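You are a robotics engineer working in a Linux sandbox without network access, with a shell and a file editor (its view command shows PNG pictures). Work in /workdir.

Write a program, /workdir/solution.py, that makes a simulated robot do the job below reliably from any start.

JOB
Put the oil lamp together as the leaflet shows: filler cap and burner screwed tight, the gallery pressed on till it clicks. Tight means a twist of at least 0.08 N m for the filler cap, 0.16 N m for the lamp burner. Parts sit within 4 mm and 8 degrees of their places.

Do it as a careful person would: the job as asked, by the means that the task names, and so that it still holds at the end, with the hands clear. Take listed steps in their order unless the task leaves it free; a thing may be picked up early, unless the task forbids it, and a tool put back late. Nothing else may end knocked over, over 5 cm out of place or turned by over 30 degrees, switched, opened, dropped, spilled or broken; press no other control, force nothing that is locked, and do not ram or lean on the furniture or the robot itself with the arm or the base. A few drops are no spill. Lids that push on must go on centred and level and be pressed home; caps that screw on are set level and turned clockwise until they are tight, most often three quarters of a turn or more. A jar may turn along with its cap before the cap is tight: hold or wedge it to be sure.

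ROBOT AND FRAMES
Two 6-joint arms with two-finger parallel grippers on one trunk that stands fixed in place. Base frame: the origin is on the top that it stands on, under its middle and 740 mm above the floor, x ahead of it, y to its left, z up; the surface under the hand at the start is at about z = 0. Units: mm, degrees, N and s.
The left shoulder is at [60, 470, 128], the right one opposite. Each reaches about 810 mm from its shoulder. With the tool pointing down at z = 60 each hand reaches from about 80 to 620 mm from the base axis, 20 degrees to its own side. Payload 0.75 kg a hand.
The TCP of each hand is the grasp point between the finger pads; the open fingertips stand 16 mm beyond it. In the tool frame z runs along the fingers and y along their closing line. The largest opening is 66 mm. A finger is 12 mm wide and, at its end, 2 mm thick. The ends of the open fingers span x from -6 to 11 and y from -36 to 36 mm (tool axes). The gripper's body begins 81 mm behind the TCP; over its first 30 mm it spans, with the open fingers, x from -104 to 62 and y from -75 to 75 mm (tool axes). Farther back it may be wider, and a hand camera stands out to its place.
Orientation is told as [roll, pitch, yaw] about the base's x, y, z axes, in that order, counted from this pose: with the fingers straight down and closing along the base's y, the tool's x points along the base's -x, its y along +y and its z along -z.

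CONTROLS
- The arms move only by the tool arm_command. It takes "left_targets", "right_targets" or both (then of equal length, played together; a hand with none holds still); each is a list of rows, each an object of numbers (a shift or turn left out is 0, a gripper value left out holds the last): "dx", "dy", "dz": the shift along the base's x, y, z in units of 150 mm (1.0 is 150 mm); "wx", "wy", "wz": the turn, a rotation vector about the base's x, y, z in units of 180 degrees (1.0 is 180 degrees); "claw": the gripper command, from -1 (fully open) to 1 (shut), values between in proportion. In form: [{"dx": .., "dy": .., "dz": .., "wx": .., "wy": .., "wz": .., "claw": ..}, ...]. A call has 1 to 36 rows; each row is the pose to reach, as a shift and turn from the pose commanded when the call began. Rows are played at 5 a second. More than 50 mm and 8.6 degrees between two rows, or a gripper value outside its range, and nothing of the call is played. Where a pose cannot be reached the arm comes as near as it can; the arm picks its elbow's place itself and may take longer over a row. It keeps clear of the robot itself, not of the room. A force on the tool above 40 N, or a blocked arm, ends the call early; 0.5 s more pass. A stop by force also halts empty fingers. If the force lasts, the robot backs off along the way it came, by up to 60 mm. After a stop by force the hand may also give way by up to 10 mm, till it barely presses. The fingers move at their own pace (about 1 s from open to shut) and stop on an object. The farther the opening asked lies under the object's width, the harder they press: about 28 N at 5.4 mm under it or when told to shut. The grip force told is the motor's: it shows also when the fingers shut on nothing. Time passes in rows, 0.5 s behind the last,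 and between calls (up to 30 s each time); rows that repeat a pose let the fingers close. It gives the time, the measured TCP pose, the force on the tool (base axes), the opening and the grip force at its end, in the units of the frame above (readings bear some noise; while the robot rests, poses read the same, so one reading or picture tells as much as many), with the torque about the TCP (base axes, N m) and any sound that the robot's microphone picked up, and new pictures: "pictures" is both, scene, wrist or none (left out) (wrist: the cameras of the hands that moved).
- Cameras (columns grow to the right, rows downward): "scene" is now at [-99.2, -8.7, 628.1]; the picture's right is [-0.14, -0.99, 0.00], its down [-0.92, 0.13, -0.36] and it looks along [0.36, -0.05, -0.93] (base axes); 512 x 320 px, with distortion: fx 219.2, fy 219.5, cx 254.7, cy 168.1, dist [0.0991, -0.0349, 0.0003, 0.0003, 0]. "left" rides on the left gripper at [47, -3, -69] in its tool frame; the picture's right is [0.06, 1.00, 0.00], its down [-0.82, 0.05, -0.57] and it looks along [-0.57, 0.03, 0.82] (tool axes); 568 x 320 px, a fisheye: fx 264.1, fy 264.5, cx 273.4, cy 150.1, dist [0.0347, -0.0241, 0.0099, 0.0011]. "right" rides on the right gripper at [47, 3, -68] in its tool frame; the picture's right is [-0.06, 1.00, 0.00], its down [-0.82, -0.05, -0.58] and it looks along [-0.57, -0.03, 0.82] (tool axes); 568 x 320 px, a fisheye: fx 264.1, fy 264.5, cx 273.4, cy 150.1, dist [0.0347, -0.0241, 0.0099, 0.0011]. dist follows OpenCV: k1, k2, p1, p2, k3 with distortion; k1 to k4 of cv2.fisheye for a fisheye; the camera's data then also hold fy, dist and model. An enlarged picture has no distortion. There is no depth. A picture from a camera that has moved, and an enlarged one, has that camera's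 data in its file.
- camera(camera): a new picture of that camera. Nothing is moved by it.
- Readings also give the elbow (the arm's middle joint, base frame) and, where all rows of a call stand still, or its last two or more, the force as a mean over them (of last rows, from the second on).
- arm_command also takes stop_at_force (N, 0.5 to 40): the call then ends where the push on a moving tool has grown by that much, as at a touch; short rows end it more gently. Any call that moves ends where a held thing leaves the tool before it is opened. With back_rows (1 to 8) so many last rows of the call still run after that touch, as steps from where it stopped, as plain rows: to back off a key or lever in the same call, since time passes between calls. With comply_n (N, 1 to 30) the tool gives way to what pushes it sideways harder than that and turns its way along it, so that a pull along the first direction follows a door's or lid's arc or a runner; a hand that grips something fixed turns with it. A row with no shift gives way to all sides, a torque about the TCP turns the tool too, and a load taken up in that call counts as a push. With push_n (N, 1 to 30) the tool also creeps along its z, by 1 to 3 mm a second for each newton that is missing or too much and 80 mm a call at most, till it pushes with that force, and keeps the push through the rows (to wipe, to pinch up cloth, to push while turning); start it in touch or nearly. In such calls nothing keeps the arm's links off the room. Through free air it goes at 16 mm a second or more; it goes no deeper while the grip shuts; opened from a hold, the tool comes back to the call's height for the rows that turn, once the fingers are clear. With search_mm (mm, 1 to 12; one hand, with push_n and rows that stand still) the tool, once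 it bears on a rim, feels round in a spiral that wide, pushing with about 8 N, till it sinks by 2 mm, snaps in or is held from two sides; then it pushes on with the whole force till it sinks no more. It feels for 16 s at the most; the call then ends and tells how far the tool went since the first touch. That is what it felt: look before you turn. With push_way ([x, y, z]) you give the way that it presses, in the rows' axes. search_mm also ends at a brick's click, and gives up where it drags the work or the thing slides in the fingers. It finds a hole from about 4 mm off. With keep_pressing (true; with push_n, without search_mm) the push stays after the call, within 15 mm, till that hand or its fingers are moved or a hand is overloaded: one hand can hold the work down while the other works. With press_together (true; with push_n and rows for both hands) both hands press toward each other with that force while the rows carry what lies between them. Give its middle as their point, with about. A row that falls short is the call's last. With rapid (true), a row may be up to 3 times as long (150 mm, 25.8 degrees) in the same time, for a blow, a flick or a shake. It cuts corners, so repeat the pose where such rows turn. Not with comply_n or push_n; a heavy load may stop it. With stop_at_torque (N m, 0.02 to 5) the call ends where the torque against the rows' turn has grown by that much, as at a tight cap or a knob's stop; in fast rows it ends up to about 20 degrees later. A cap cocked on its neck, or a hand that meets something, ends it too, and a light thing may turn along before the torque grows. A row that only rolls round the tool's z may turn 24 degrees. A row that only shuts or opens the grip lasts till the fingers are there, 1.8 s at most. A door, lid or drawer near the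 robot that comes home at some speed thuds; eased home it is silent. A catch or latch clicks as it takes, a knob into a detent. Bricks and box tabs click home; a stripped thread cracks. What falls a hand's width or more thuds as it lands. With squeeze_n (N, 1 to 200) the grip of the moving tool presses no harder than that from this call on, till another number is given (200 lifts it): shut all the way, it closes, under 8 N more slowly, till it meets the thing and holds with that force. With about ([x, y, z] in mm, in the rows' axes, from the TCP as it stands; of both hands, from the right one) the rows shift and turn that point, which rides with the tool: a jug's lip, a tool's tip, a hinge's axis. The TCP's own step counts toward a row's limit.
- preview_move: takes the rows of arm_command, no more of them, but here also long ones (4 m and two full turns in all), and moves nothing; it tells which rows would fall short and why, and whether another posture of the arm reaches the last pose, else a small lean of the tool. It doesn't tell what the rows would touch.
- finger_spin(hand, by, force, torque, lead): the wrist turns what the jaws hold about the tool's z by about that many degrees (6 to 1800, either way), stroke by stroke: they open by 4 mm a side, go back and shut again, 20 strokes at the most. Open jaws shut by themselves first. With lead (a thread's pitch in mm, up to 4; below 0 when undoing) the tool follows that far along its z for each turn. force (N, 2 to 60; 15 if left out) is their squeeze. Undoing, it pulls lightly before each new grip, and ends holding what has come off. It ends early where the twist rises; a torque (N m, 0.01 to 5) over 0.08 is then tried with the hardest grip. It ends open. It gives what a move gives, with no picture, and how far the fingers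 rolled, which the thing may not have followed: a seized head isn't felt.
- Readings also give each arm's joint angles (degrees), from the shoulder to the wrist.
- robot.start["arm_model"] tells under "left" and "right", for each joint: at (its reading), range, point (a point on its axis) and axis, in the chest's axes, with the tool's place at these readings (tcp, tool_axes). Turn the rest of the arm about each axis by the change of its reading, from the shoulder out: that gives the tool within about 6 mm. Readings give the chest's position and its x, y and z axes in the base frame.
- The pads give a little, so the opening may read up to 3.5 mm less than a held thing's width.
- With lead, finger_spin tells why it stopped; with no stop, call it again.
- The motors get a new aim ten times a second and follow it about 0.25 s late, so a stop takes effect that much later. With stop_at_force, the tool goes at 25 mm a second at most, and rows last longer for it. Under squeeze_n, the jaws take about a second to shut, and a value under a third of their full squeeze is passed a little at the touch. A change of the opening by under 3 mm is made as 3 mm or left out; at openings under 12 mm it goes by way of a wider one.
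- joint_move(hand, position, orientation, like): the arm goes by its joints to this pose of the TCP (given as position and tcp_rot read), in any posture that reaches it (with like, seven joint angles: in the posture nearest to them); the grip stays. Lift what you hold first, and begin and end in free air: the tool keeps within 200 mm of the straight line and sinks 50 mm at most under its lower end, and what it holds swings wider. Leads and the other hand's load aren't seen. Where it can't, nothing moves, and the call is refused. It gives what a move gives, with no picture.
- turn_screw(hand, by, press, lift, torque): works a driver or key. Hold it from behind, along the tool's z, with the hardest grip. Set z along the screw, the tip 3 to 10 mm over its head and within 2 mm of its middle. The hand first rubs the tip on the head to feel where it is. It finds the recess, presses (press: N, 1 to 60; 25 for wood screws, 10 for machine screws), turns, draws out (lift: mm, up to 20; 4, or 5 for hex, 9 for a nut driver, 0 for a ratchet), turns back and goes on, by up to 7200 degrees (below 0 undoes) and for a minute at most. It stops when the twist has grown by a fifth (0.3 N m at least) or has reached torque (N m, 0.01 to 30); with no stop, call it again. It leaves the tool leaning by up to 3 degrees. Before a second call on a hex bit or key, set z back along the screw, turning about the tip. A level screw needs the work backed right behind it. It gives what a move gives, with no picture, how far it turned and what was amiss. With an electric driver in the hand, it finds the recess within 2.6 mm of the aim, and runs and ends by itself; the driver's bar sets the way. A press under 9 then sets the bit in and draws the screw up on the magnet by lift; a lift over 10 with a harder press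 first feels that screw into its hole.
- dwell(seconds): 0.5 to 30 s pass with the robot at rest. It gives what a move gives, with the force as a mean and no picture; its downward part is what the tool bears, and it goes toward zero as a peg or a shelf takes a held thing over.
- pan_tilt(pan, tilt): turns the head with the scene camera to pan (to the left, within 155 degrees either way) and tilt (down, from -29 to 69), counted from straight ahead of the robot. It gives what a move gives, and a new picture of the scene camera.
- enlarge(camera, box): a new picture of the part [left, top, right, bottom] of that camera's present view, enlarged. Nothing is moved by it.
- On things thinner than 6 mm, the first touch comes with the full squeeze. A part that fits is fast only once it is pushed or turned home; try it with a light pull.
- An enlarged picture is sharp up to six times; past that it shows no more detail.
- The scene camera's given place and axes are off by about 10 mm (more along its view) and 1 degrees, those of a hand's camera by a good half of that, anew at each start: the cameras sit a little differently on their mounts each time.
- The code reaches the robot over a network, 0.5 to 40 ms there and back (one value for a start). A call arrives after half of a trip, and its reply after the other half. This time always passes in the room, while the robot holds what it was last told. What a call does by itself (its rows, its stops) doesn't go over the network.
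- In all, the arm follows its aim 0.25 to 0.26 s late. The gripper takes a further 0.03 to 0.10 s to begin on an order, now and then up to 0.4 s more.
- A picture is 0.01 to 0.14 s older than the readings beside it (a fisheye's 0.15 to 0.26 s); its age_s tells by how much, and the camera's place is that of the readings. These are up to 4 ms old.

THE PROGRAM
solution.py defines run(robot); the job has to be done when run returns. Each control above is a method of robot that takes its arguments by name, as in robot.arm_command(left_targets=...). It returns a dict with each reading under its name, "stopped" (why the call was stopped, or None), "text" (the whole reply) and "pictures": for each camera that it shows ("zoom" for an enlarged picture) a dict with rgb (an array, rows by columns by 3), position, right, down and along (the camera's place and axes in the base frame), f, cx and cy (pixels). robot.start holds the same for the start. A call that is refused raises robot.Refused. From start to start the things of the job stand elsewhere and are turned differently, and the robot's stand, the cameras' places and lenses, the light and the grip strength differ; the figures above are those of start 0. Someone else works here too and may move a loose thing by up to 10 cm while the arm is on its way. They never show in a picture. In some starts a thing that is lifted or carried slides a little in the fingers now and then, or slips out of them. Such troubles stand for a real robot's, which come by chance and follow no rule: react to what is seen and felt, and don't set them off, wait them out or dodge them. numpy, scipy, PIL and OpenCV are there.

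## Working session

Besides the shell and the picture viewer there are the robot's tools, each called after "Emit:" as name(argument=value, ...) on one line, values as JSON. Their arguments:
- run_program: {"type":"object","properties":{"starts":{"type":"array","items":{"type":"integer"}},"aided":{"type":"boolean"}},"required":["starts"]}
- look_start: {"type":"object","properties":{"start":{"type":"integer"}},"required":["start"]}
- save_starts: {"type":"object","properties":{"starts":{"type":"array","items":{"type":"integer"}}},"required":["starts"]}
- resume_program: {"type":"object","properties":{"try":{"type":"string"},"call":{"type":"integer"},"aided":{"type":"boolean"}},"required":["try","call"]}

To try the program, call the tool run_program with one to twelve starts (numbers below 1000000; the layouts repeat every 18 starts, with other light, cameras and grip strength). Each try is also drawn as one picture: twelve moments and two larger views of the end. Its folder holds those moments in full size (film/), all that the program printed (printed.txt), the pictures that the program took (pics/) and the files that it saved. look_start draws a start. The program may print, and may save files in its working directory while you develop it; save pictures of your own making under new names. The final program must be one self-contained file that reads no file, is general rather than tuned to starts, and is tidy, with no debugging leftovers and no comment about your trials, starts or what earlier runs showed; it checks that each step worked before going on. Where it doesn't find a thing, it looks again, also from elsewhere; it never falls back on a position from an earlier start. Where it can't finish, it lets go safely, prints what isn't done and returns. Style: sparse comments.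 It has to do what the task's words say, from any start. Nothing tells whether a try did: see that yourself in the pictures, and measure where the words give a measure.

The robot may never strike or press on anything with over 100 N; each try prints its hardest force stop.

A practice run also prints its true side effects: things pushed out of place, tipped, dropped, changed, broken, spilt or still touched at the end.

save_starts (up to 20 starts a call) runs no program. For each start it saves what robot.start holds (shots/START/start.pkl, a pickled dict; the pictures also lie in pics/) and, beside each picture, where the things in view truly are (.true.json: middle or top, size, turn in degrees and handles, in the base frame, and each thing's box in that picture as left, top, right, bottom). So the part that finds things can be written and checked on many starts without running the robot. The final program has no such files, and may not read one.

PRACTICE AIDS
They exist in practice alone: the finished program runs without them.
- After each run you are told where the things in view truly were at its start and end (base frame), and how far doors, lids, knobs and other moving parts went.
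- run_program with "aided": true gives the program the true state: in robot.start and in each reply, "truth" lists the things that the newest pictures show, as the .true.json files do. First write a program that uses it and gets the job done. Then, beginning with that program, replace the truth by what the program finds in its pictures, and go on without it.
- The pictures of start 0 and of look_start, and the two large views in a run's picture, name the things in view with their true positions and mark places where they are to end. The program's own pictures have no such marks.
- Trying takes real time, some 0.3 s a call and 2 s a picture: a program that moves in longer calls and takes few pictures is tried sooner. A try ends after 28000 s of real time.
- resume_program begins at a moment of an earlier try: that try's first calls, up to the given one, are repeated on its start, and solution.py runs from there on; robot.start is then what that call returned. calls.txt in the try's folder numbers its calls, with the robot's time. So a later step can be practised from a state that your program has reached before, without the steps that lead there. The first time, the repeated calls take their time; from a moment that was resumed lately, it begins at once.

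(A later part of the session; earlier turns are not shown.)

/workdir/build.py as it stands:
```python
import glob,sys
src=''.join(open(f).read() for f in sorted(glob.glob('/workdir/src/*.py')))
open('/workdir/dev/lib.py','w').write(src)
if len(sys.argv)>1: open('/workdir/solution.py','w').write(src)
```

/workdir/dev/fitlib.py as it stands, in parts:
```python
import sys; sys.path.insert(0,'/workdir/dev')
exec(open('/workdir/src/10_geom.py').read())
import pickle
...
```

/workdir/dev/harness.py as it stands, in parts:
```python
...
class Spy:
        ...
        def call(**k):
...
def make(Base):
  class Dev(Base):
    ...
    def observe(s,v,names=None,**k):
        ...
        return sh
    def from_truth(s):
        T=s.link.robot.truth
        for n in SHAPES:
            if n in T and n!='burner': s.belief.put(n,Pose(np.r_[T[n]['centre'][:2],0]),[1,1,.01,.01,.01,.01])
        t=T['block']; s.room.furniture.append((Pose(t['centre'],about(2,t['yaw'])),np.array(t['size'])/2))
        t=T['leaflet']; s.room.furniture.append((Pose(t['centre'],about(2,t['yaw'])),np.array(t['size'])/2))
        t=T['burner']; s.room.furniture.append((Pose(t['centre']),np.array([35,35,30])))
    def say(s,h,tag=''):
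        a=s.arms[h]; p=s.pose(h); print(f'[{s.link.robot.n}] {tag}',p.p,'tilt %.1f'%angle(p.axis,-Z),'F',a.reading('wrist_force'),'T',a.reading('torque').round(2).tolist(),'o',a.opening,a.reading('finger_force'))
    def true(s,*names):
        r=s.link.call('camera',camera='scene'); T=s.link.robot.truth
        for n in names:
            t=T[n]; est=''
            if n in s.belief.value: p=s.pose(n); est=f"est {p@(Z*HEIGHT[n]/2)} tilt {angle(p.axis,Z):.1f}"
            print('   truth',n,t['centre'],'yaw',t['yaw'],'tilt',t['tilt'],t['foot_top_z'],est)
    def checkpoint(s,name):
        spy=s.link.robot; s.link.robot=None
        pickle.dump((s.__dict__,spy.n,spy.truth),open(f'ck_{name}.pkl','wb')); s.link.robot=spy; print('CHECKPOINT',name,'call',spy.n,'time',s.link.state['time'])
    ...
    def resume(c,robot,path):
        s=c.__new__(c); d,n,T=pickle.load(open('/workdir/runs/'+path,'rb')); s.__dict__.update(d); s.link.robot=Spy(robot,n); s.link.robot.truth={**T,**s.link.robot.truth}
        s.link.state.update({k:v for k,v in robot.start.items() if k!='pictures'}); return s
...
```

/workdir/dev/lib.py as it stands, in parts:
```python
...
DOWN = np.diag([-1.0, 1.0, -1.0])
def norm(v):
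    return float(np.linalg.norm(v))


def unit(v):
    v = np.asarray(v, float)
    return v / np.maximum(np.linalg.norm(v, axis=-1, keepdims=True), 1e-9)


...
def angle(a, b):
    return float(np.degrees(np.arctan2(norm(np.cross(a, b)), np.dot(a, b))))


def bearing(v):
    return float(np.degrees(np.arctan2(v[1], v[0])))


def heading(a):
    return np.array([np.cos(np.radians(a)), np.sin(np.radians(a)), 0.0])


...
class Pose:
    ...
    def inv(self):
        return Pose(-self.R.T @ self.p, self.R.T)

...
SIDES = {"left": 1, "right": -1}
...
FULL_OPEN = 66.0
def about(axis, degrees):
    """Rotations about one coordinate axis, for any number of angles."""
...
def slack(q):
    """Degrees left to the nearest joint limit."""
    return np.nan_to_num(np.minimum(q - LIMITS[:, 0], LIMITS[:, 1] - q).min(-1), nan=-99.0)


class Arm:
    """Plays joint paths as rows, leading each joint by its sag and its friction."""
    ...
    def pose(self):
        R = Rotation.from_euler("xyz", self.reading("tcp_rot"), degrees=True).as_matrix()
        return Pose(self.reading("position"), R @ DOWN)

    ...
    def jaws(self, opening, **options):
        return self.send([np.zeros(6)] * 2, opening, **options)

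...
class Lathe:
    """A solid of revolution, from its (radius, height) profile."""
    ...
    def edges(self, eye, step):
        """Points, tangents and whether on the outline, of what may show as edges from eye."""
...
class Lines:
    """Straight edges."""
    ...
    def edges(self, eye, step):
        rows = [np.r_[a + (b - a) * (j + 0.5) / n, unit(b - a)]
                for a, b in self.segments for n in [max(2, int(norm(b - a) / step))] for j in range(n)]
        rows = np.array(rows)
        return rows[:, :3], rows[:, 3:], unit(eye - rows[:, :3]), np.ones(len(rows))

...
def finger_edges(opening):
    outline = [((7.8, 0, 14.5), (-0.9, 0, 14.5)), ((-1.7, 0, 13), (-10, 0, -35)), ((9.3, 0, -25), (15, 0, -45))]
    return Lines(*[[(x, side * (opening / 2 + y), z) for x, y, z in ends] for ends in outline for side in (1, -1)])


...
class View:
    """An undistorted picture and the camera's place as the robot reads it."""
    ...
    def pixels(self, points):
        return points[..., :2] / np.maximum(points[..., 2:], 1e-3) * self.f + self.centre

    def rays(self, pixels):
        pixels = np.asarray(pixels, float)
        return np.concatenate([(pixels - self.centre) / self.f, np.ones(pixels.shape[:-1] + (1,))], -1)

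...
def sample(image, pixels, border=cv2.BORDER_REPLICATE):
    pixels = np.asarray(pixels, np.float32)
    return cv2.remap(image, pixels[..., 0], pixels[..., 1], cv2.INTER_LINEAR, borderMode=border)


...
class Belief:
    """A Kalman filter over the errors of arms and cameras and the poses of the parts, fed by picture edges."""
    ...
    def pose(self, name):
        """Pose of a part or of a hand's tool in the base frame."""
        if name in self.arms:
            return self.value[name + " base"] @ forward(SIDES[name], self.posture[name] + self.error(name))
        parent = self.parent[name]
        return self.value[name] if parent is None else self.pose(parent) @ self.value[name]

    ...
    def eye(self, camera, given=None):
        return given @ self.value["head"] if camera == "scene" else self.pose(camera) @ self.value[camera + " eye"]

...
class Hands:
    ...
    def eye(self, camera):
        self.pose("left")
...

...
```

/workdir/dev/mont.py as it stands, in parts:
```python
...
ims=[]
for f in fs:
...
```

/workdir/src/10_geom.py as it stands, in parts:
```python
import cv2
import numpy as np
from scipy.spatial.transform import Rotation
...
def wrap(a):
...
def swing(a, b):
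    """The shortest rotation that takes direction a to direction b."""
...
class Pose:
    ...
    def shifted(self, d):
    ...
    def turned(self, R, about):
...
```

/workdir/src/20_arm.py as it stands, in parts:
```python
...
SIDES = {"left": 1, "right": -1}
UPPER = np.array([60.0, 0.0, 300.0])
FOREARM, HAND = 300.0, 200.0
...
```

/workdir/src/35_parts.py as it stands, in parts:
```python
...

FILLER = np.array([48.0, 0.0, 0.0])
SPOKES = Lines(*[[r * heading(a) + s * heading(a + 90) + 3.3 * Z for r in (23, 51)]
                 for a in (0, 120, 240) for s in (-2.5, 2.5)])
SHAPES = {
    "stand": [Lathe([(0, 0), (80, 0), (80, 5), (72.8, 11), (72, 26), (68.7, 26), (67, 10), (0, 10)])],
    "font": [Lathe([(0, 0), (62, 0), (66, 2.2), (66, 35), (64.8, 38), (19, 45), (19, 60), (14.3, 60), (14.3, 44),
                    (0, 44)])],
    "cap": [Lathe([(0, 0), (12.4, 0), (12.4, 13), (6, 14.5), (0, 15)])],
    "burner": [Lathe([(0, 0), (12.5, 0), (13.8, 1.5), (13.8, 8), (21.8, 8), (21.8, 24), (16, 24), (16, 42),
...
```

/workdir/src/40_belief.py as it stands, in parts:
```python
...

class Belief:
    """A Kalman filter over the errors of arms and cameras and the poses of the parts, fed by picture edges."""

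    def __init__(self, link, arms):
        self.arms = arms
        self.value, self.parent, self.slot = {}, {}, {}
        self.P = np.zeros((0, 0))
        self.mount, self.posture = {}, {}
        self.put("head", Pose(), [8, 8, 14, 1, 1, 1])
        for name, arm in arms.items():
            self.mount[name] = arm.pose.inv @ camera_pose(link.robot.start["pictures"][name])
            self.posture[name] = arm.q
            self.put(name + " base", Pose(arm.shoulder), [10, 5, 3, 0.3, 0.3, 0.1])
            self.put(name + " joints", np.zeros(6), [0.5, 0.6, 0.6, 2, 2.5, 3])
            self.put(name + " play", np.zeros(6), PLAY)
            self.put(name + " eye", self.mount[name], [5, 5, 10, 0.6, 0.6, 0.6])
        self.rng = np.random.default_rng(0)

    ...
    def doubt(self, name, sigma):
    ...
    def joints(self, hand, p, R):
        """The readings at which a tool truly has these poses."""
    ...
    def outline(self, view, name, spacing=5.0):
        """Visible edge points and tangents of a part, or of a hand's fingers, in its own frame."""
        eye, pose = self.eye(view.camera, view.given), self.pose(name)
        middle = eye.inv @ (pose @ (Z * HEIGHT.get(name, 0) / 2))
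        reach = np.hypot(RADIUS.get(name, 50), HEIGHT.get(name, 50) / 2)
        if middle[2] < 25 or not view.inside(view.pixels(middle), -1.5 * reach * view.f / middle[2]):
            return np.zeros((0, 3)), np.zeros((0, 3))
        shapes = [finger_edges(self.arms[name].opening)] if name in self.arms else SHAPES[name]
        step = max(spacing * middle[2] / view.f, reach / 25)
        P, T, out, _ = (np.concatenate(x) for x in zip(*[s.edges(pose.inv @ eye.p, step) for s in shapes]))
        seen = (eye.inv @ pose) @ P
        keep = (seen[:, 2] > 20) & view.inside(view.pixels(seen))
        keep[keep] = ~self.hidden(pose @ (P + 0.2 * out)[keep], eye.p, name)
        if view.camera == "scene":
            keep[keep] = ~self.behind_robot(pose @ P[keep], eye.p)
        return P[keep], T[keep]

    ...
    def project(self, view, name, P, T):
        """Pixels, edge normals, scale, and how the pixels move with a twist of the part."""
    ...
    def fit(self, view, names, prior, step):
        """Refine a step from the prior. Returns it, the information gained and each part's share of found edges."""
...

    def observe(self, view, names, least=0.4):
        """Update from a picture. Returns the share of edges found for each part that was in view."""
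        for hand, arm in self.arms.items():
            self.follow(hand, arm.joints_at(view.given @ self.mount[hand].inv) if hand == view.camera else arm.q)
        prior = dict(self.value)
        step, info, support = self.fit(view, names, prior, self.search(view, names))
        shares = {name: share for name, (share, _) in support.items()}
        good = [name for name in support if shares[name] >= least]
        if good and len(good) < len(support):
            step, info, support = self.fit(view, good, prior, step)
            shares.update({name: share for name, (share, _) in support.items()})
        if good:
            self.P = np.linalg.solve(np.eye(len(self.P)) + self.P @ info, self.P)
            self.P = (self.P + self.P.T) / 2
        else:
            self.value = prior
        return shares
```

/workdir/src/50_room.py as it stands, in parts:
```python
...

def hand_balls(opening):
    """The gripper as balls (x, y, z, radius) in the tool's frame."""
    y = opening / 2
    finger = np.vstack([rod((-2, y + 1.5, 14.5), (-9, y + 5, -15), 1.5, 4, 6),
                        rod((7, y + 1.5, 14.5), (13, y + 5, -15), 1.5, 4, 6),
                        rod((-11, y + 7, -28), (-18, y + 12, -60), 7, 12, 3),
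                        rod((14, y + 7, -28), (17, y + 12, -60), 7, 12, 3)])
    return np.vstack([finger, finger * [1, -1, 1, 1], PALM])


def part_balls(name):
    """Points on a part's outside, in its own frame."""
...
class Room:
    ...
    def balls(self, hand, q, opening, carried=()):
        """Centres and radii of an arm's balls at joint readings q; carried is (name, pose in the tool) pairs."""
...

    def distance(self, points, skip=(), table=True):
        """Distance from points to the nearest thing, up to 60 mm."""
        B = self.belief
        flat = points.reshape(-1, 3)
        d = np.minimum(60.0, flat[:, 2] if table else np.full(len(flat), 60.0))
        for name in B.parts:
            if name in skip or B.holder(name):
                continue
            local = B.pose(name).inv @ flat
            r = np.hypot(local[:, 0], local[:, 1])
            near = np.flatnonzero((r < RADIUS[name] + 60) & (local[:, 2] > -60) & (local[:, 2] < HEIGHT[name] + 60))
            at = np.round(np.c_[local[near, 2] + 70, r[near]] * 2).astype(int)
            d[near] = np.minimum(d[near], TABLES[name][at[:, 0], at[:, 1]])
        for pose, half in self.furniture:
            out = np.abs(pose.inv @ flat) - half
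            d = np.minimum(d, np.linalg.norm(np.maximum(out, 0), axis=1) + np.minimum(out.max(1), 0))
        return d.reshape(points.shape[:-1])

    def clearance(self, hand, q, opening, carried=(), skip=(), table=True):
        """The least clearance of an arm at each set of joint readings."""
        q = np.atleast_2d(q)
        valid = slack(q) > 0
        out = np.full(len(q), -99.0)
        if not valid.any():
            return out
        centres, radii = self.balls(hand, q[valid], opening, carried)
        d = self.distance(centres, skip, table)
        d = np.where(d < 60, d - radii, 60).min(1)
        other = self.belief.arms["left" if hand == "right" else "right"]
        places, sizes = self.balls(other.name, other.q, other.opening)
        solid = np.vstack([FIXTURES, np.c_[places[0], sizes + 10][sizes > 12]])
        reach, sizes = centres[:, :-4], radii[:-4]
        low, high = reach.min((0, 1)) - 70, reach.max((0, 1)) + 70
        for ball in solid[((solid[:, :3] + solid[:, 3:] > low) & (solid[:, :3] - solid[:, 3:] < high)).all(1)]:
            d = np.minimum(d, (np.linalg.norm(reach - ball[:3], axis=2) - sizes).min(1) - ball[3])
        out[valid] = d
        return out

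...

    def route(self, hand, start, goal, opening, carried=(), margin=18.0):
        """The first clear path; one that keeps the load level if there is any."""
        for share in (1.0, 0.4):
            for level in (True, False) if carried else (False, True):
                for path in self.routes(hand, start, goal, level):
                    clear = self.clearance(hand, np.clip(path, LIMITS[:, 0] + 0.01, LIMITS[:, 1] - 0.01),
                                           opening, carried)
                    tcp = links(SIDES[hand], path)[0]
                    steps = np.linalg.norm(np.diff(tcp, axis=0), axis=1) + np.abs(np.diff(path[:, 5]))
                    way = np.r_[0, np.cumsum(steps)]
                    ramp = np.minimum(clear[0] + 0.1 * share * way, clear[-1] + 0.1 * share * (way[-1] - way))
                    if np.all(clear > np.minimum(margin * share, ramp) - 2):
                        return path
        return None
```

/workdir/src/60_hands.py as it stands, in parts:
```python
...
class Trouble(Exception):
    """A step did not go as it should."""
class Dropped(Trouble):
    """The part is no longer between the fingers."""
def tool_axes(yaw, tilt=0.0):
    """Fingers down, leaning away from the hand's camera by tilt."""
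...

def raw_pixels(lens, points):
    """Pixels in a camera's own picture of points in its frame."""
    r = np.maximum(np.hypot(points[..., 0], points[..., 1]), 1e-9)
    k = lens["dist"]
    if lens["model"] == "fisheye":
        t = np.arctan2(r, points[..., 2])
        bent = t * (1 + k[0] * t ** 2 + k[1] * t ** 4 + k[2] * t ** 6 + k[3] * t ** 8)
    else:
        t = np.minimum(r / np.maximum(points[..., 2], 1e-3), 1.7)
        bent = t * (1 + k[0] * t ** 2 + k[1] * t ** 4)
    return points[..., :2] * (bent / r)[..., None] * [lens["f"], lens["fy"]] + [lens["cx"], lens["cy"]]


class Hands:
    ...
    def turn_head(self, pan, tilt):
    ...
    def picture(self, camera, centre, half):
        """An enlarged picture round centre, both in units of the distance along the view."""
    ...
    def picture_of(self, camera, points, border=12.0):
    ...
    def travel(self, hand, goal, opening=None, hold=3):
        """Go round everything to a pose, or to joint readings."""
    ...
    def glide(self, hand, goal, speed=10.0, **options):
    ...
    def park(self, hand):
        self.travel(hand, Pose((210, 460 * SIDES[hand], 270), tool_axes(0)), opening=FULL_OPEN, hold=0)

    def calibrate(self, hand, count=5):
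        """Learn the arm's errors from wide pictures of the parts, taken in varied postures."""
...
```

View /workdir/pics/a.png

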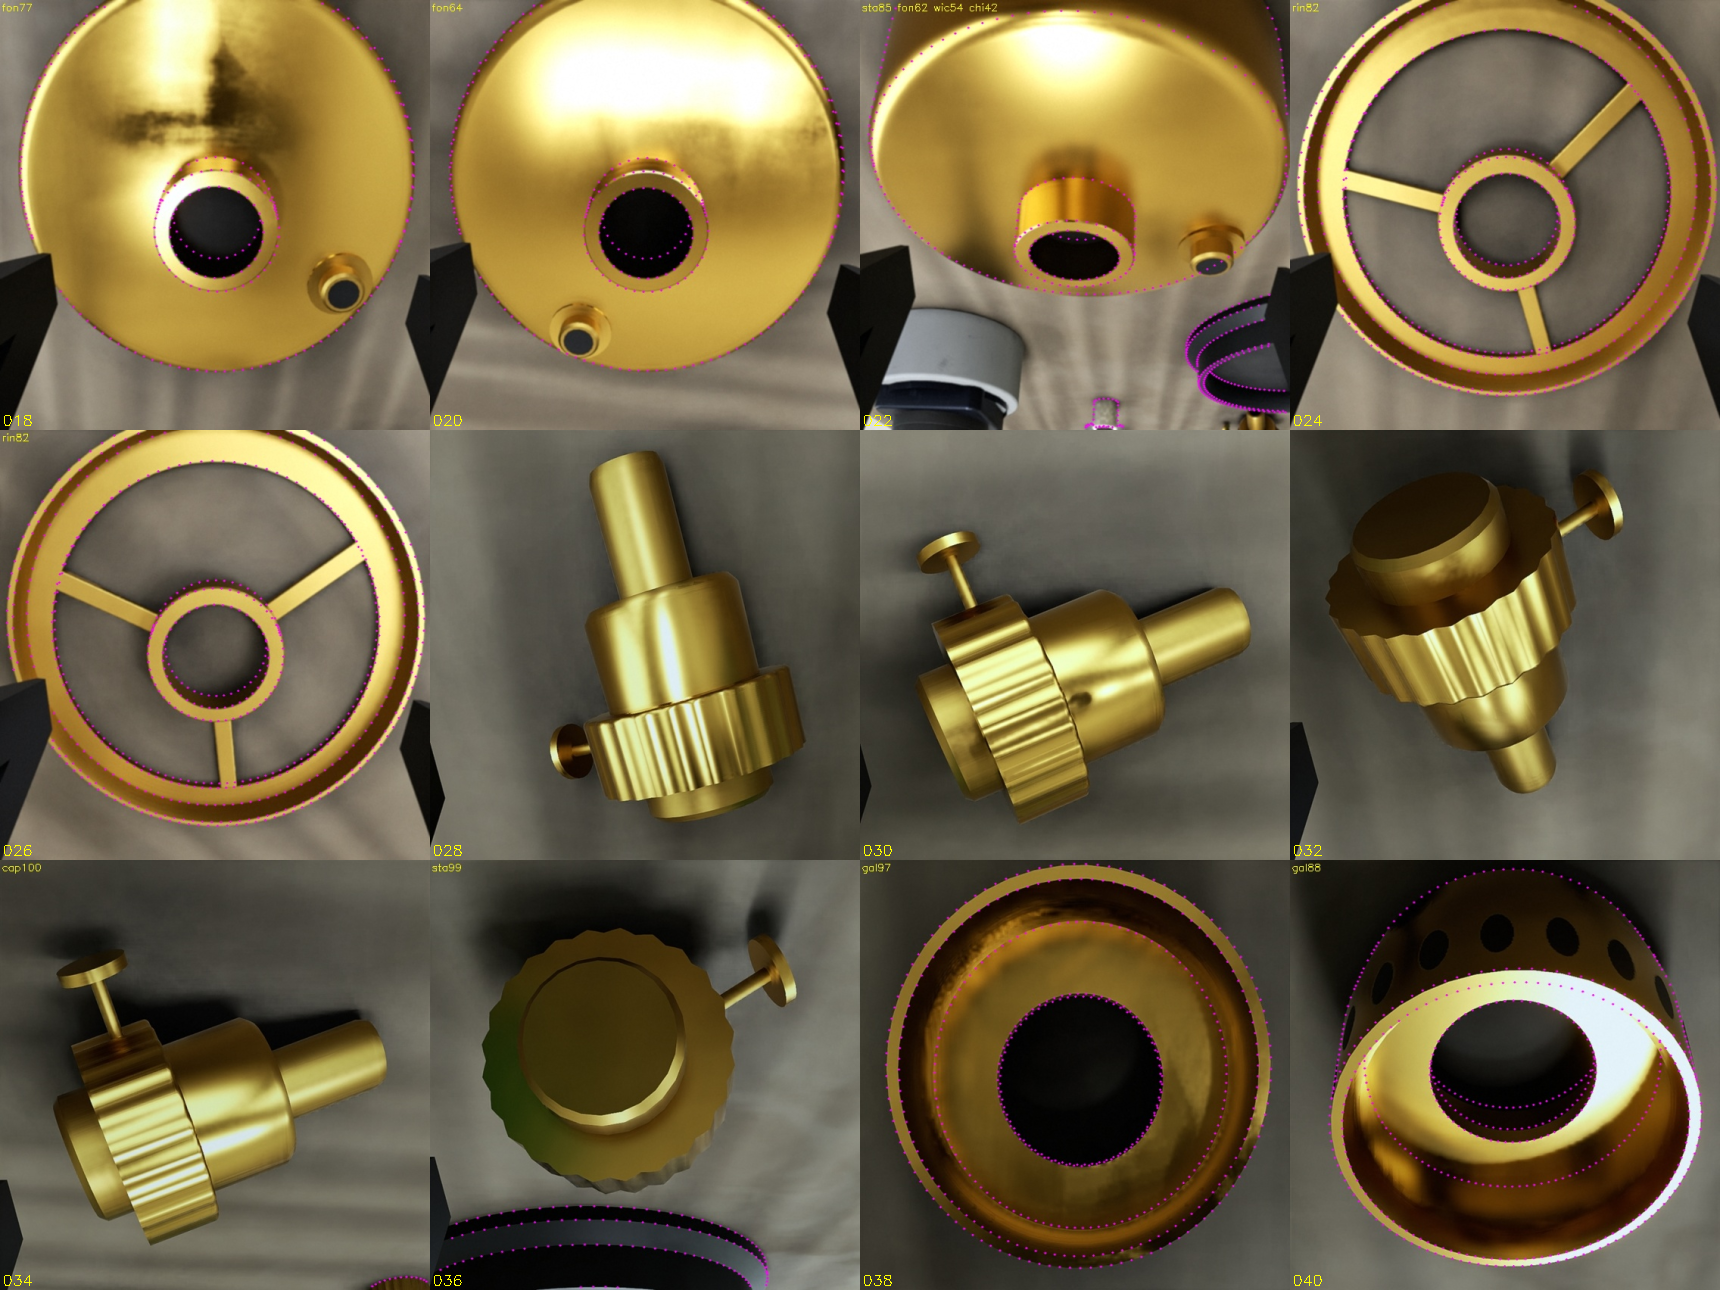

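```bash
cd /workdir && cat > dev/off.py <<'E'
import sys; sys.path.insert(0,'/workdir/dev')
from harness import *
class L: pass
def load(run,i):
    o,names,value,parent,slot,P,posture,mount,state=pickle.load(open(f'/workdir/runs/{run}/ov/{i:03d}.pkl','rb'))
    link=L(); link.state=state
    B=Belief.__new__(Belief); B.arms={h:Arm(link,h) for h in SIDES}; B.value,B.parent,B.slot,B.P,B.posture,B.mount=value,parent,slot,P,posture,mount; B.rng=np.random.default_rng(0)
    g=o.given; v=View(o.camera,dict(rgb=o.rgb,position=g.p,right=g.R[:,0],down=g.R[:,1],along=g.R[:,2],f=o.f,cx=o.centre[0],cy=o.centre[1]))
    return B,v,names
def tri(rays):
    A=sum(np.eye(3)-np.outer(d,d) for o,d in rays); b=sum((np.eye(3)-np.outer(d,d))@o for o,d in rays); p=np.linalg.solve(A,b)
    return p,[round(norm(np.cross(p-o,d)),2) for o,d in rays]
E
cat > dev/an10.py <<'E'
from off import *
R={}
for i in (18,20,22,24,26,28,30,32,34,36):
    B,v,n=load('009_start0',i); B.observe(v,B.parts); R[i]=(B,v,B.eye(v.camera,v.given))
def ray(i,x,y,frame=None):
    B,v,e=R[i]; e=e if frame is None else B.pose(frame).inv@e
    return e.p,unit(e.R@v.rays(np.array([x%430+.5,y%430+.5])*568/430-.5))
p,r=tri([ray(18,343,294,'font'),ray(20,578,341,'font'),ray(22,1212,266,'font')]); print(p,r,np.hypot(*p[:2]),bearing(p))
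def on(i,x,y,z,f):
    o,d=ray(i,x,y,f); return o+d*(z-o[2])/d[2]
for i,pts in((24,[(1632,95),(1350,180),(1541,345)]),(26,[(358,552),(65,580),(228,780)])):
    print([round(bearing(on(i,*q,3.3,'ring')),1) for q in pts])
for i,(cx,cy) in((18,(343,290)),(20,(578,336)),(22,(1212,255))):
    B,v,e=R[i]; cx,cy=int(cx%430*568/430),int(cy%430*568/430); im=cv2.resize(v.rgb[cy-60:cy+60,cx-60:cx+60],None,fx=4.5,fy=4.5,interpolation=cv2.INTER_CUBIC)
    for rr,z in((4.2,p[2]),(6.5,p[2]),(6.5,p[2]-10),(10,p[2]-10)):
        P=np.array([[p[0],p[1],z]+rr*heading(a) for a in range(0,360,12)]); u=(v.pixels((e.inv@B.pose('font'))@P)-[cx-60,cy-60]+.5)*4.5-.5
        for q in u: cv2.circle(im,tuple(q.round().astype(int)),1,(255,0,255),-1)
    cv2.imwrite(f'/workdir/runs/009_start0/f{i}.png',im[...,::-1])
a,r=tri([ray(32,1425,517),ray(36,602,1043)]); print('spigot end',a,r)
k,r=tri([ray(30,947,545),ray(34,91,962),ray(36,779,967),ray(32,1604,500),ray(28,560,751)]); print('knob',k,r)
t,r=tri([ray(28,623,458),ray(30,1242,617),ray(34,378,1048)]); print('tip',t,r)
ax=unit(t-a); print(ax,norm(t-a),angle(ax,Z),bearing(ax),'knob z',(k-a)@ax,'r',norm(np.cross(k-a,ax)))
E
cd dev && python3 an10.py && python3 mont.py 009_start0 540 'f??.png'
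```

```text
[ 45.2 -21.3  51.1] [0.13, 0.23, 0.36] 49.91457580456105 -25.21903606726034
[49.6, 169.3, -70.4]
[169.7, -71.4, 49.9]
spigot end [ 246.9 -204.4   28.1] [0.09, 0.09]
knob [ 213.6 -201.     7.4] [0.56, 0.38, 0.51, 0.63, 1.45]
tip [ 233.2 -140.4    5.3] [0.57, 0.72, 0.34]
[-0.2  0.9 -0.3] 69.32070908083747 109.24668918542588 102.11951719210093 knob z 16.56602928704186 r 35.765450223095456
```

View /workdir/pics/a.png

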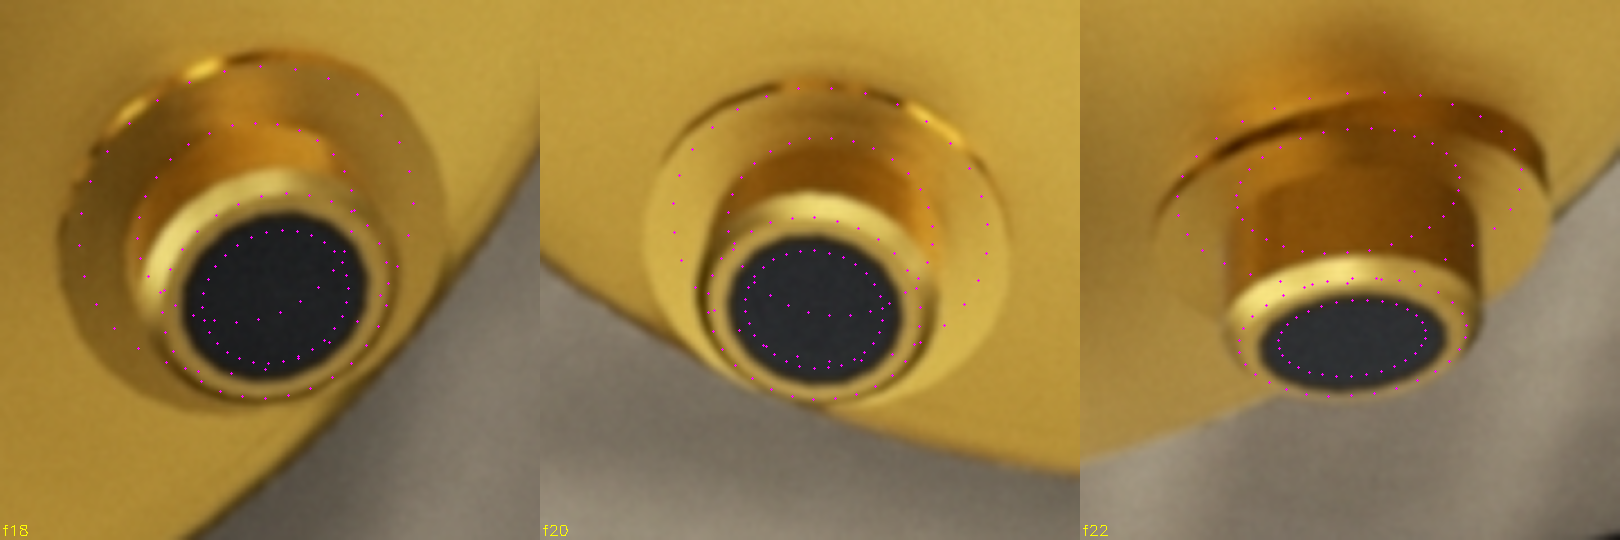

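```bash
cd /workdir && python3 - <<'E'
s=open('src/35_parts.py').read()
s=s.replace("""FILLER = np.array([48.0, 0.0, 0.0])
SPOKES = Lines(*[[r * heading(a) + s * heading(a + 90) + 3.3 * Z for r in (23, 51)]
                 for a in (0, 120, 240) for s in (-2.5, 2.5)])
""","""FILLER = Lathe([(0, 41), (11.5, 41), (11.5, 42.8), (7.3, 42.8), (7.3, 50), (6.3, 51), (5.3, 51), (5.3, 50.8),
                (0, 50.8)], at=(50, 0, 0))
SPOKES = Lines(*[[r * heading(a) + s * heading(a + 90) + 3.3 * Z for r in (23, 51)]
                 for a in (0, 120, 240) for s in (-2.5, 2.5)])
MARKS = {"font": FILLER, "ring": SPOKES}
""")
s+='''
# Where the fingers hold it (height on the part, depth on the tool), its width there, the tool's tilts, its mass.
Grip = namedtuple("Grip", "height depth width tilts mass")
LEANS = (0, 10, -10, 20, -20, 30, 40)
GRIPS = {
    "font": Grip(54, 9, 38, LEANS[:6], 0.3),
    "cap": Grip(8, 9, 24.8, LEANS, 0.02),
    "burner": Grip(35, 8, 32, LEANS, 0.1),
    "ring": Grip(7, 11, 42.2, LEANS[:6], 0.08),
    "wick": Grip(17, 6, 22.2, LEANS, 0.0),
    "spreader": Grip(31.5, 9, 19, LEANS, 0.01),
    "gallery": Grip(19, 6, 51.2, LEANS, 0.04),
    "chimney": Grip(125, 0, 34.6, (30, 20, 40, 10, 50, 0, 60, -20), 0.06),
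    "shade": Grip(80, 5, 60, (60, 55, 65, 70), 0.2),
}

# What it goes on and where; how far above that it is clear of the lamp, and first meets a close fit.
Seat = namedtuple("Seat", "on at clear entry")
SEATS = {
    "font": Seat("stand", (0, 0, 10), 16, 16),
    "cap": Seat("font", (50, 0, 43), 17, 8),
    "burner": Seat("font", (0, 0, 52), 8, 8),
    "ring": Seat("burner", (0, 0, 24), 44, 19.5),
    "wick": Seat("burner", (0, 0, 43.5), 24.5, 24.5),
    "spreader": Seat("burner", (0, 0, 50), 19, 18),
    "gallery": Seat("burner", (0, 0, 34), 49, 25),
    "chimney": Seat("gallery", (0, 0, 13.2), 36, 15),
    "shade": Seat("ring", (0, 0, 3.3), 170, 9),
}
'''
open('src/35_parts.py','w').write(s)
s=open('src/10_geom.py').read()
s=s.replace("import cv2\n","from collections import namedtuple\n\nimport cv2\n")
open('src/10_geom.py','w').write(s)
s=open('src/40_belief.py').read()
s=s.replace("""        self.mount, self.posture = {}, {}
""","""        self.mount, self.posture = {}, {}
        self.marked = set()
""")
s=s.replace("""        shapes = [finger_edges(self.arms[name].opening)] if name in self.arms else SHAPES[name]
""","""        shapes = [finger_edges(self.arms[name].opening)] if name in self.arms else SHAPES[name]
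        shapes = shapes + [MARKS[name]] if name in self.marked else shapes
""")
s=s.replace("""    def observe(self, view, names, least=0.4):""","""    def find_mark(self, view, name):
        \"\"\"Turn a part's estimate about its axis till its filler neck or its spokes fit the picture.\"\"\"
        eye, pose, scores = self.eye(view.camera, view.given), self.pose(name), []
        turns = np.arange(0, 360 if name == "font" else 120, 1.5)
        grain = view.grain(1.5)
        for turn in turns:
            spun = about(2, turn)
            P, T, _, _ = MARKS[name].edges((pose.inv @ eye.p) @ spun, 2.0)
            u, n, _, _ = self.project(view, name, P @ spun.T, T @ spun.T)
            doubled = np.c_[n[:, 0] ** 2 - n[:, 1] ** 2, 2 * n[:, 0] * n[:, 1]]
            scores.append((sample(grain, u[None], cv2.BORDER_CONSTANT)[0] * doubled).sum(1).mean())
        scores = np.array(scores)
        best = turns[scores.argmax()]
        rival = scores[np.abs(wrap((turns - best) * 240 / len(turns))) > 25].max()
        if scores.max() > max(0.15, 1.5 * rival):
            self.value[name] = self.value[name] @ Pose(R=about(2, best))
            self.doubt(name, np.r_[0, 0, 0, 1.5 * np.abs(self.value[name].axis)])
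            self.marked.add(name)
        return scores.max(), rival

    def observe(self, view, names, least=0.4):""")
open('src/40_belief.py','w').write(s)
s=open('src/50_room.py').read()
s=s.replace("""        out[valid] = d
""","""        upper = np.linalg.norm(reach[:, :-5, None] - centres[:, None, -3:], axis=3).min(2)
        out[valid] = np.minimum(d, (upper - sizes[:-5]).min(1) - 35)
""")
open('src/50_room.py','w').write(s)
s=open('dev/harness.py').read()
s=s.replace("""        t=T['burner']; s.room.furniture.append((Pose(t['centre']),np.array([35,35,30])))
""","""        t=T['burner']; R=about(2,head)@about(1,t['tilt']); s.belief.put('burner',Pose(np.array(t['centre'])-34*R[:,2],R),[3,3,1,1,1,5])
""").replace("def from_truth(s):","def from_truth(s,head=102):")
open('dev/harness.py','w').write(s)
E
cat > src/70_moves.py <<'E'


# ---------------------------------------------------------------- picking up and putting down

Plan = namedtuple("Plan", "hand grip target")
YAWS = np.arange(-180, 180, 15.0)
STAND_OFF, LIFT = 55.0, 30.0


def grip_pose(name, yaw, tilt):
    """The tool's pose in the frame of the part that it holds."""
    R, grip = tool_axes(yaw, tilt), GRIPS[name]
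    return Pose(Z * grip.height - R @ (Z * grip.depth), R)


def backed(tool, distance):
    return tool.shifted(-distance * tool.axis)


def loose_opening(name):
    return min(FULL_OPEN, GRIPS[name].width + 16)


class Moves(Hands):
    def seat(self, name):
        return self.pose(SEATS[name].on) @ Pose(SEATS[name].at)

    def merits(self, hand, name, tools, rise):
        """How well the hand can come and go along its fingers at these poses, and rise from them."""
        p, R = np.array([t.p for t in tools]), np.array([t.R for t in tools])
        stops = [p, p - R[..., 2] * STAND_OFF / 2, p - R[..., 2] * STAND_OFF, p + Z * rise]
        q = np.array([self.belief.joints(hand, at, R) for at in stops])
        room = slack(q).min(0)
        room[~(np.ptp(q, axis=0).max(1) < 70)] = -99
        clear = np.full(len(p), -99.0)
        if (room > 3).any():
            clear[room > 3] = np.min([self.room.clearance(hand, each[room > 3], loose_opening(name), skip=[name],
                                                          tips=False) for each in q], 0)
        stretch = np.nan_to_num(q[..., 2].min(0))
        merit = room.clip(0, 20) / 20 + clear.clip(0, 20) / 10 + stretch.clip(0, 55) / 30
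        return np.where(clear > 3, merit, -np.inf)

    def plans(self, name, targets, rise, tilts=None, hands=SIDES, liking=lambda target: 0):
        """Ways to take a part to one of the targets, the best first."""
        part, found = self.pose(name), []
        lying = angle(part.axis, Z) > 30
        yaws = YAWS if name != "ring" else np.arange(-180, 180, 60.0)
        if lying:
            yaws = bearing(part.R.T @ Z) + np.array([0, 180])
        tilts = GRIPS[name].tilts if tilts is None else tilts
        for hand in hands:
            for rank, tilt in enumerate(tilts):
                grips = [grip_pose(name, yaw, tilt) for yaw in yaws]
                take = self.merits(hand, name, [part @ grip for grip in grips], LIFT)
                if take.max() == -np.inf:
                    continue
                ends = [target @ grip_pose(name, yaw, tilt) for target in targets for yaw in YAWS]
                put = self.merits(hand, name, ends, rise)
                for i in np.argsort(-take)[:8]:
                    for j in np.argsort(-put)[:12]:
                        if take[i] + put[j] > -np.inf:
                            target = ends[j] @ grips[i].inv
                            turn = np.abs(self.joints(hand, ends[j]) - self.joints(hand, part @ grips[i])).max()
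                            merit = take[i] + put[j] + liking(target) - 0.25 * rank * (not lying) - turn / 300
                            found.append((merit, Plan(hand, grips[i], target)))
        return [plan for _, plan in sorted(found, key=lambda f: -f[0])]

    def choose(self, name, plans, rise):
        """The first plan with a clear way for the load."""
        part = self.pose(name)
        for plan in plans[:40]:
            start, goal = (self.joints(plan.hand, (pose @ plan.grip).shifted(Z * up))
                           for pose, up in ((part, LIFT), (plan.target, rise)))
            if self.room.route(plan.hand, start, goal, GRIPS[name].width, [(name, plan.grip.inv)]) is not None:
                return plan
        return None

    def make_room(self, hand):
        other = "left" if hand == "right" else "right"
        if norm(self.pose(other).p - parking(other).p) > 40:
            self.park(other)

    def sight(self, hand, name):
        """Look at a part that the hand is about to take."""
        B = self.belief
        before = self.pose(name).p
        if B.parent[name] is None:
            B.doubt(name, [2, 2, 0, 0, 0, 0])
        view = self.picture_of(hand, self.pose(name) @ part_balls(name)[:, :3], 20)
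        if self.observe(view).get(name, 0) < 0.5:
            raise Trouble(f"the {name} is not where it was")
        if name in MARKS and name not in B.marked:
            print(B.find_mark(view, name))
        return norm(self.pose(name).p - before)

    def close_on(self, hand, name):
        B, arm = self.belief, self.arms[hand]
        arm.jaws(0.0, squeeze_n=200)
        if abs(arm.opening + 1.5 - GRIPS[name].width) > 3.5:
            raise Trouble(f"the fingers missed the {name}")
        held = self.pose(hand).inv @ self.pose(name)
        middle = held @ (Z * GRIPS[name].height)
        held = held.turned(swing(held.axis, held.axis * [1, 0, 1]), middle).shifted(-middle * Y)
        B.put(name, held, spread(held, middle, [0.8, 0.4, 0.8], [0.8, 1.5, 1.0]), hand)
        arm.load = GRIPS[name].mass

    def take(self, name, plan):
        hand, arm = plan.hand, self.arms[plan.hand]
        self.make_room(hand)
        self.travel(hand, backed(self.pose(name) @ plan.grip, STAND_OFF), FULL_OPEN)
        self.sight(hand, name)
        self.glide(hand, backed(self.pose(name) @ plan.grip, 22), opening=loose_opening(name), hold=3)
        self.sight(hand, name)
        self.glide(hand, self.pose(name) @ plan.grip, 5)
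        self.close_on(hand, name)
        self.glide(hand, self.pose(hand).shifted(Z * LIFT), 8, hold=3)
        self.check_grip(hand, name)

    def check_grip(self, hand, name):
        if self.arms[hand].opening < GRIPS[name].width - 8:
            raise Dropped(f"the {name} slipped out")

    def over(self, name, target, height):
        """The tool's pose that holds the part at this height over the target, unturned."""
        part = self.pose(name)
        return Pose(target @ (Z * height), swing(part.axis, target.axis) @ part.R) @ self.belief.value[name].inv

    def gap(self, name, target):
        """Sideways miss, height and tilt of a part against the target."""
        local = target.inv @ self.pose(name)
        return norm(local.p[:2]), local.p[2], angle(local.axis, Z)

    def let_go(self, hand, name, parent, sigma):
        B, arm = self.belief, self.arms[hand]
        pose = self.pose(name)
        arm.jaws(loose_opening(name))
        arm.load = 0.0
        B.put(name, pose if parent is None else self.pose(parent).inv @ pose, sigma, parent)
E
python3 - <<'E'
s=open('/workdir/src/60_hands.py').read()
s=s.replace("""        self.travel(hand, Pose((210, 460 * SIDES[hand], 270), tool_axes(0)), opening=FULL_OPEN, hold=0)""","""        self.travel(hand, parking(hand), opening=FULL_OPEN, hold=0)""")
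s=s.replace("""def raw_pixels(""","""def parking(hand):
    return Pose((210, 460 * SIDES[hand], 270), tool_axes(0))


def raw_pixels(""")
open('/workdir/src/60_hands.py','w').write(s)
s=open('/workdir/src/40_belief.py').read()
s=s.replace("""class Belief:""","""def spread(pose, pivot, shifts, turns):
    \"\"\"Covariance of a pose that may shift, and turn about a pivot, by these deviations.\"\"\"
    G = np.eye(6)
    G[:3, 3:] = np.radians(np.cross(np.eye(3), pose.p - pivot).T)
    return G @ np.diag(np.square(np.r_[shifts, turns])) @ G.T


class Belief:""")
open('/workdir/src/40_belief.py','w').write(s)
s=open('/workdir/src/50_room.py').read()
s=s.replace("""    def clearance(self, hand, q, opening, carried=(), skip=(), table=True):""","""    def clearance(self, hand, q, opening, carried=(), skip=(), tips=True):""")
s=s.replace("""        d = self.distance(centres, skip, table)
        d = np.where(d < 60, d - radii, 60).min(1)
""","""        d = self.distance(centres, list(skip) + [name for name, _ in carried])
        d = np.where(d < 60, d - radii + (0 if tips else 6 * (radii < 4.1)), 60).min(1)
""")
s=s.replace("def distance(self, points, skip=(), table=True):","def distance(self, points, skip=()):").replace("d = np.minimum(60.0, flat[:, 2] if table else np.full(len(flat), 60.0))","d = np.minimum(60.0, flat[:, 2])")
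open('/workdir/src/50_room.py','w').write(s)
E
python3 build.py
cat > solution.py <<'E'
import sys; sys.path.insert(0,'/workdir/dev')
from harness import *
def put(J,name,plan,hs):
    h=plan.hand; S=SEATS[name]
    J.travel(h,(plan.target@J.belief.value[name].inv).shifted(Z*(S.clear+20)))
    J.check_grip(h,name)
    J.look(h,name,S.on); print('hover',np.array(J.gap(name,J.seat(name))))
    for z,look in hs:
        J.glide(h,J.over(name,J.seat(name),z),4,hold=3); a=np.array(J.gap(name,J.seat(name)))
        if look: J.look(h,name)
        J.say(h,f'to {z}: {a} {np.array(J.gap(name,J.seat(name)))}')
    J.true(name)
def run(robot):
    J=make(Moves)(Spy(robot)); J.from_truth(); B=J.belief
    for h in SIDES: J.park(h)
    J.turn_head(0,62)
    for c in((-.4,-.3),(.4,-.3),(-.4,.2),(.4,.2)): J.observe(J.picture('scene',c,.55))
    for h in SIDES:
        J.calibrate(h); J.park(h)
    J.checkpoint('cal')
    name='font'; t=time.time()
    ps=J.plans(name,[J.seat(name)],36); plan=J.choose(name,ps,36); print(len(ps),plan.hand,time.time()-t)
    J.take(name,plan); J.say(plan.hand,'lifted'); J.true(name); h=plan.hand
    J.look(h,name); print(B.value[name].p,B.value[name].axis*57)
    put(J,name,plan,[(22,1),(10,0),(-3,0)])
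    J.let_go(h,name,'stand',[1,1,2,.5,.5,2]); J.glide(h,backed(J.pose(h),55),hold=3); J.look(h,name); print(J.gap(name,J.seat(name)),B.marked)
    J.true(name,'stand'); J.checkpoint('font')
    name='cap'
    ps=J.plans(name,[J.seat(name)],36,tilts=(0,)); plan=J.choose(name,ps,36); print(len(ps),plan.hand); h=plan.hand
    J.take(name,plan); J.say(plan.hand,'lifted'); J.true(name)
    J.look(h,name); print(B.value[name].p,B.value[name].axis*57)
    put(J,name,plan,[(14,1),(5,1),(-1,1)])
    J.checkpoint('capon')
E
```

```text
(no output)
```

Emit:
run_program(starts=[0], aided=true)

```text
start 0: the program crashed; ended at 90 s after 52 calls; force stops 0; side effects: none; picture: runs/010_start0/film.png
truly, at the start (base frame, mm): iron lamp stand middle [244.0, -6.0, 13.0], turned -98.0 degrees; brass lamp font middle [114.0, 200.0, 30.0], turned -25.0 degrees; shade ring middle [308.0, 244.0, 6.0], turned -100.0 degrees; round wick middle [99.0, -141.0, 13.0], turned -26.0 degrees; flame spreader middle [379.0, -199.0, 16.0], turned 174.0 degrees; glass chimney middle [92.0, -231.0, 75.0], turned -21.0 degrees; green lamp shade middle [352.0, -330.0, 44.0], turned 121.0 degrees; filler cap middle [367.0, -88.0, 8.0], turned 21.0 degrees; lamp burner middle [235.0, -176.0, 14.0], turned 160.0 degrees; chimney gallery middle [212.0, -393.0, 14.0], turned -97.0 degrees; drilled block middle [383.0, 80.0, 10.0], turned -90.0 degrees; oil lamp leaflet middle [554.0, 183.0, 133.0], turned -94.0 degrees
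truly, at the end (base frame, mm): iron lamp stand middle [244.0, -6.0, 13.0], turned -98.0 degrees; brass lamp font middle [243.0, -7.0, 40.0], turned 0.0 degrees; shade ring middle [308.0, 244.0, 6.0], turned -100.0 degrees; round wick middle [99.0, -141.0, 13.0], turned -26.0 degrees; flame spreader middle [379.0, -199.0, 16.0], turned 174.0 degrees; glass chimney middle [92.0, -231.0, 75.0], turned -21.0 degrees; green lamp shade middle [352.0, -330.0, 44.0], turned 121.0 degrees; filler cap middle [367.0, -88.0, 8.0], turned 21.0 degrees; lamp burner middle [235.0, -176.0, 14.0], turned 160.0 degrees; chimney gallery middle [212.0, -393.0, 14.0], turned -97.0 degrees; drilled block middle [383.0, 80.0, 10.0], turned -90.0 degrees; oil lamp leaflet middle [554.0, 183.0, 133.0], turned -94.0 degrees
CHECKPOINT cal call 31 time 56.9
624 left 0.47444820404052734
(np.float64(1.4334843685016727), np.float64(0.15792410276476782))
[39] lifted [112.2 201.2  91.5] tilt 0.6 F [-0.4 -0.6 -7.6] T [-0.27, 0.0, -0.03] o 37.5 27.6
   truth font [114.0, 202.0, 58.0] yaw -25.0 tilt 0 [28.0, 89.0] est [113.1 201.   58.8] tilt 0.5
[ 1.8 -0.1 62.5] [ -0.3   0.2 -57. ]
hover [ 1.3 37.6  0.4]
[45] to 22: [ 0.4 21.8  0.1] [ 0.2 21.5  0.2] [242.3  -5.7  93.9] tilt 0.6 F [-1.   0.3  0.8] T [0.11, 0.01, 0.0] o 37.5 27.4
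[46] to 10: [1.4 9.8 0.2] [1.4 9.8 0.2] [243.3  -5.6  82.3] tilt 0.3 F [ 1.3 -2.8  0.9] T [0.18, 0.11, -0.04] o 37.5 27.7
[47] to -3: [0.7 0.  0.2] [0.7 0.  0.2] [242.1  -6.6  72.5] tilt 0.3 F [ 2.3 -2.6  8.9] T [0.48, 0.09, -0.02] o 37.5 27.4
   truth font [243.0, -7.0, 40.0] yaw 0.0 tilt 0 [10.0, 70.0] est [243.6  -6.8  40. ] tilt 0.2
(1.033760996094279, np.float64(0.5702465926196929), 0.4060999591007979) {'font'}
   truth font [243.0, -7.0, 40.0] yaw 0.0 tilt 0 [10.0, 70.0] est [242.9  -6.9  40.6] tilt 0.4
   truth stand [244.0, -6.0, 13.0] yaw -98.0 tilt 0 [0.0, 26.0] est [243.6  -6.   13. ] tilt 0.0
CHECKPOINT font call 52 time 89.8
Traceback (most recent call last):
  File "solution.py", line 29, in run
    ps=J.plans(name,[J.seat(name)],36,tilts=(0,)); plan=J.choose(name,ps,36); print(len(ps),plan.hand); h=plan.hand
                                                                                            ^^^^^^^^^
AttributeError: 'NoneType' object has no attribute 'hand'
```

```bash
cd /workdir/dev && cat >> off.py <<'E'
def ck(path,Base):
    c=make(Base); s=c.__new__(c); d,n,T=pickle.load(open('/workdir/runs/'+path,'rb')); s.__dict__.update(d); return s
E
python3 - <<'E'
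from off import *
J=ck('010_start0/ck_font.pkl',Moves)
name='cap'
ps=J.plans(name,[J.seat(name)],36,tilts=(0,)); print(len(ps))
for h in SIDES:
    print(J.merits(h,name,[J.pose(name)@grip_pose(name,y,0) for y in YAWS],30))
    print(J.merits(h,name,[J.seat(name)@grip_pose(name,y,0) for y in YAWS],30))
E
```

```text
0
[-inf -inf -inf -inf -inf -inf -inf -inf -inf -inf -inf -inf -inf -inf -inf -inf -inf -inf -inf -inf -inf -inf -inf -inf]
[ 3.8  3.7  3.7  3.6  3.5  3.5  3.5  3.4  3.5  3.5  3.6  3.7  3.8  3.7  3.6  3.5  3.5  3.4  3.5  2.9 -inf  3.2  3.7  3.7]
[-inf  3.5  3.4 -inf -inf  3.4  3.5  3.5  3.5  3.5  3.5  3.5  3.5  3.5 -inf -inf -inf  3.5  3.5 -inf -inf -inf -inf -inf]
[-inf -inf -inf -inf -inf -inf -inf -inf -inf -inf -inf -inf -inf -inf -inf -inf -inf -inf -inf -inf -inf -inf -inf -inf]
```

```bash
cd /workdir && python3 - <<'E'
s=open('src/50_room.py').read()
s=s.replace("""    def clearance(self, hand, q, opening, carried=(), skip=(), tips=True):
        \"\"\"The least clearance of an arm at each set of joint readings.\"\"\"
""","""    def clearance(self, hand, q, opening, carried=(), skip=(), tips=True, alone=False):
        \"\"\"The least clearance of an arm at each set of joint readings; if alone, with the other one parked.\"\"\"
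""")
s=s.replace("""        other = self.belief.arms["left" if hand == "right" else "right"]
        places, sizes = self.balls(other.name, other.q, other.opening)
""","""        other = self.belief.arms[OTHER[hand]]
        rest = parking(other.name)
        posture = self.belief.joints(other.name, rest.p, rest.R) if alone else other.q
        places, sizes = self.balls(other.name, posture, other.opening)
""")
s=s.replace("def route(self, hand, start, goal, opening, carried=(), margin=18.0):","def route(self, hand, start, goal, opening, carried=(), margin=18.0, alone=False):")
s=s.replace("""                                           opening, carried)
""","""                                           opening, carried, alone=alone)
""")
s=s.replace("""def hand_balls(opening):""","""def parking(hand):
    return Pose((210, 460 * SIDES[hand], 270), DOWN)


def hand_balls(opening):""")
open('src/50_room.py','w').write(s)
s=open('src/60_hands.py').read()
s=s.replace("""def parking(hand):
    return Pose((210, 460 * SIDES[hand], 270), tool_axes(0))


""","")
open('src/60_hands.py','w').write(s)
s=open('src/20_arm.py').read()
s=s.replace("""UPPER = np""","""OTHER = {"left": "right", "right": "left"}
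UPPER = np""")
open('src/20_arm.py','w').write(s)
s=open('src/70_moves.py').read()
s=s.replace("tips=False) for","tips=False, alone=True) for").replace("""            if self.room.route(plan.hand, start, goal, GRIPS[name].width, [(name, plan.grip.inv)]) is not None:""","""            load = [(name, plan.grip.inv)]
            if self.room.route(plan.hand, start, goal, GRIPS[name].width, load, alone=True) is not None:""")
s=s.replace("""        other = "left" if hand == "right" else "right"
""","""        other = OTHER[hand]
""")
open('src/70_moves.py','w').write(s)
E
python3 build.py
cat > dev/steps.py <<'E'
from harness import *
def put(J,name,plan,hs):
    h=plan.hand; S=SEATS[name]
    J.travel(h,(plan.target@J.belief.value[name].inv).shifted(Z*(S.clear+20)))
    J.check_grip(h,name)
    J.look(h,name,S.on); print('hover',np.array(J.gap(name,J.seat(name))))
    for z,look in hs:
        J.glide(h,J.over(name,J.seat(name),z),4,hold=3); a=np.array(J.gap(name,J.seat(name)))
        if look: J.look(h,name)
        J.say(h,f'to {z}: {a} {np.array(J.gap(name,J.seat(name)))}')
    J.true(name)
def get(J,name,tilts=None,targets=None):
    B=J.belief; t=time.time(); r=SEATS[name].clear+20
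    ps=J.plans(name,targets or [J.seat(name)],r,tilts=tilts); print(len(ps)); plan=J.choose(name,ps,r); h=plan.hand; print(name,h,'tilt',angle(plan.grip.axis,-Z),time.time()-t)
    J.take(name,plan); J.say(h,'lifted'); J.true(name)
    J.look(h,name); print('in hand',B.value[name].p,B.value[name].axis*57)
    return plan
E
cat > solution.py <<'E'
import sys; sys.path.insert(0,'/workdir/dev')
from steps import *
def run(robot):
    J=make(Moves).resume(robot,'010_start0/ck_font.pkl'); B=J.belief
    name='cap'; plan=get(J,name,(0,)); h=plan.hand
    put(J,name,plan,[(14,1),(5,1),(-1,1)])
    J.checkpoint('capon')
    for k in range(2):
        r=J.link.call('finger_spin',hand=h,by=540,force=20,torque=0.12,lead=2.0); print(r['text'][:1500] if k==0 else '')
        J.say(h); J.true('cap','font')
E
```

```text
(no output)
```

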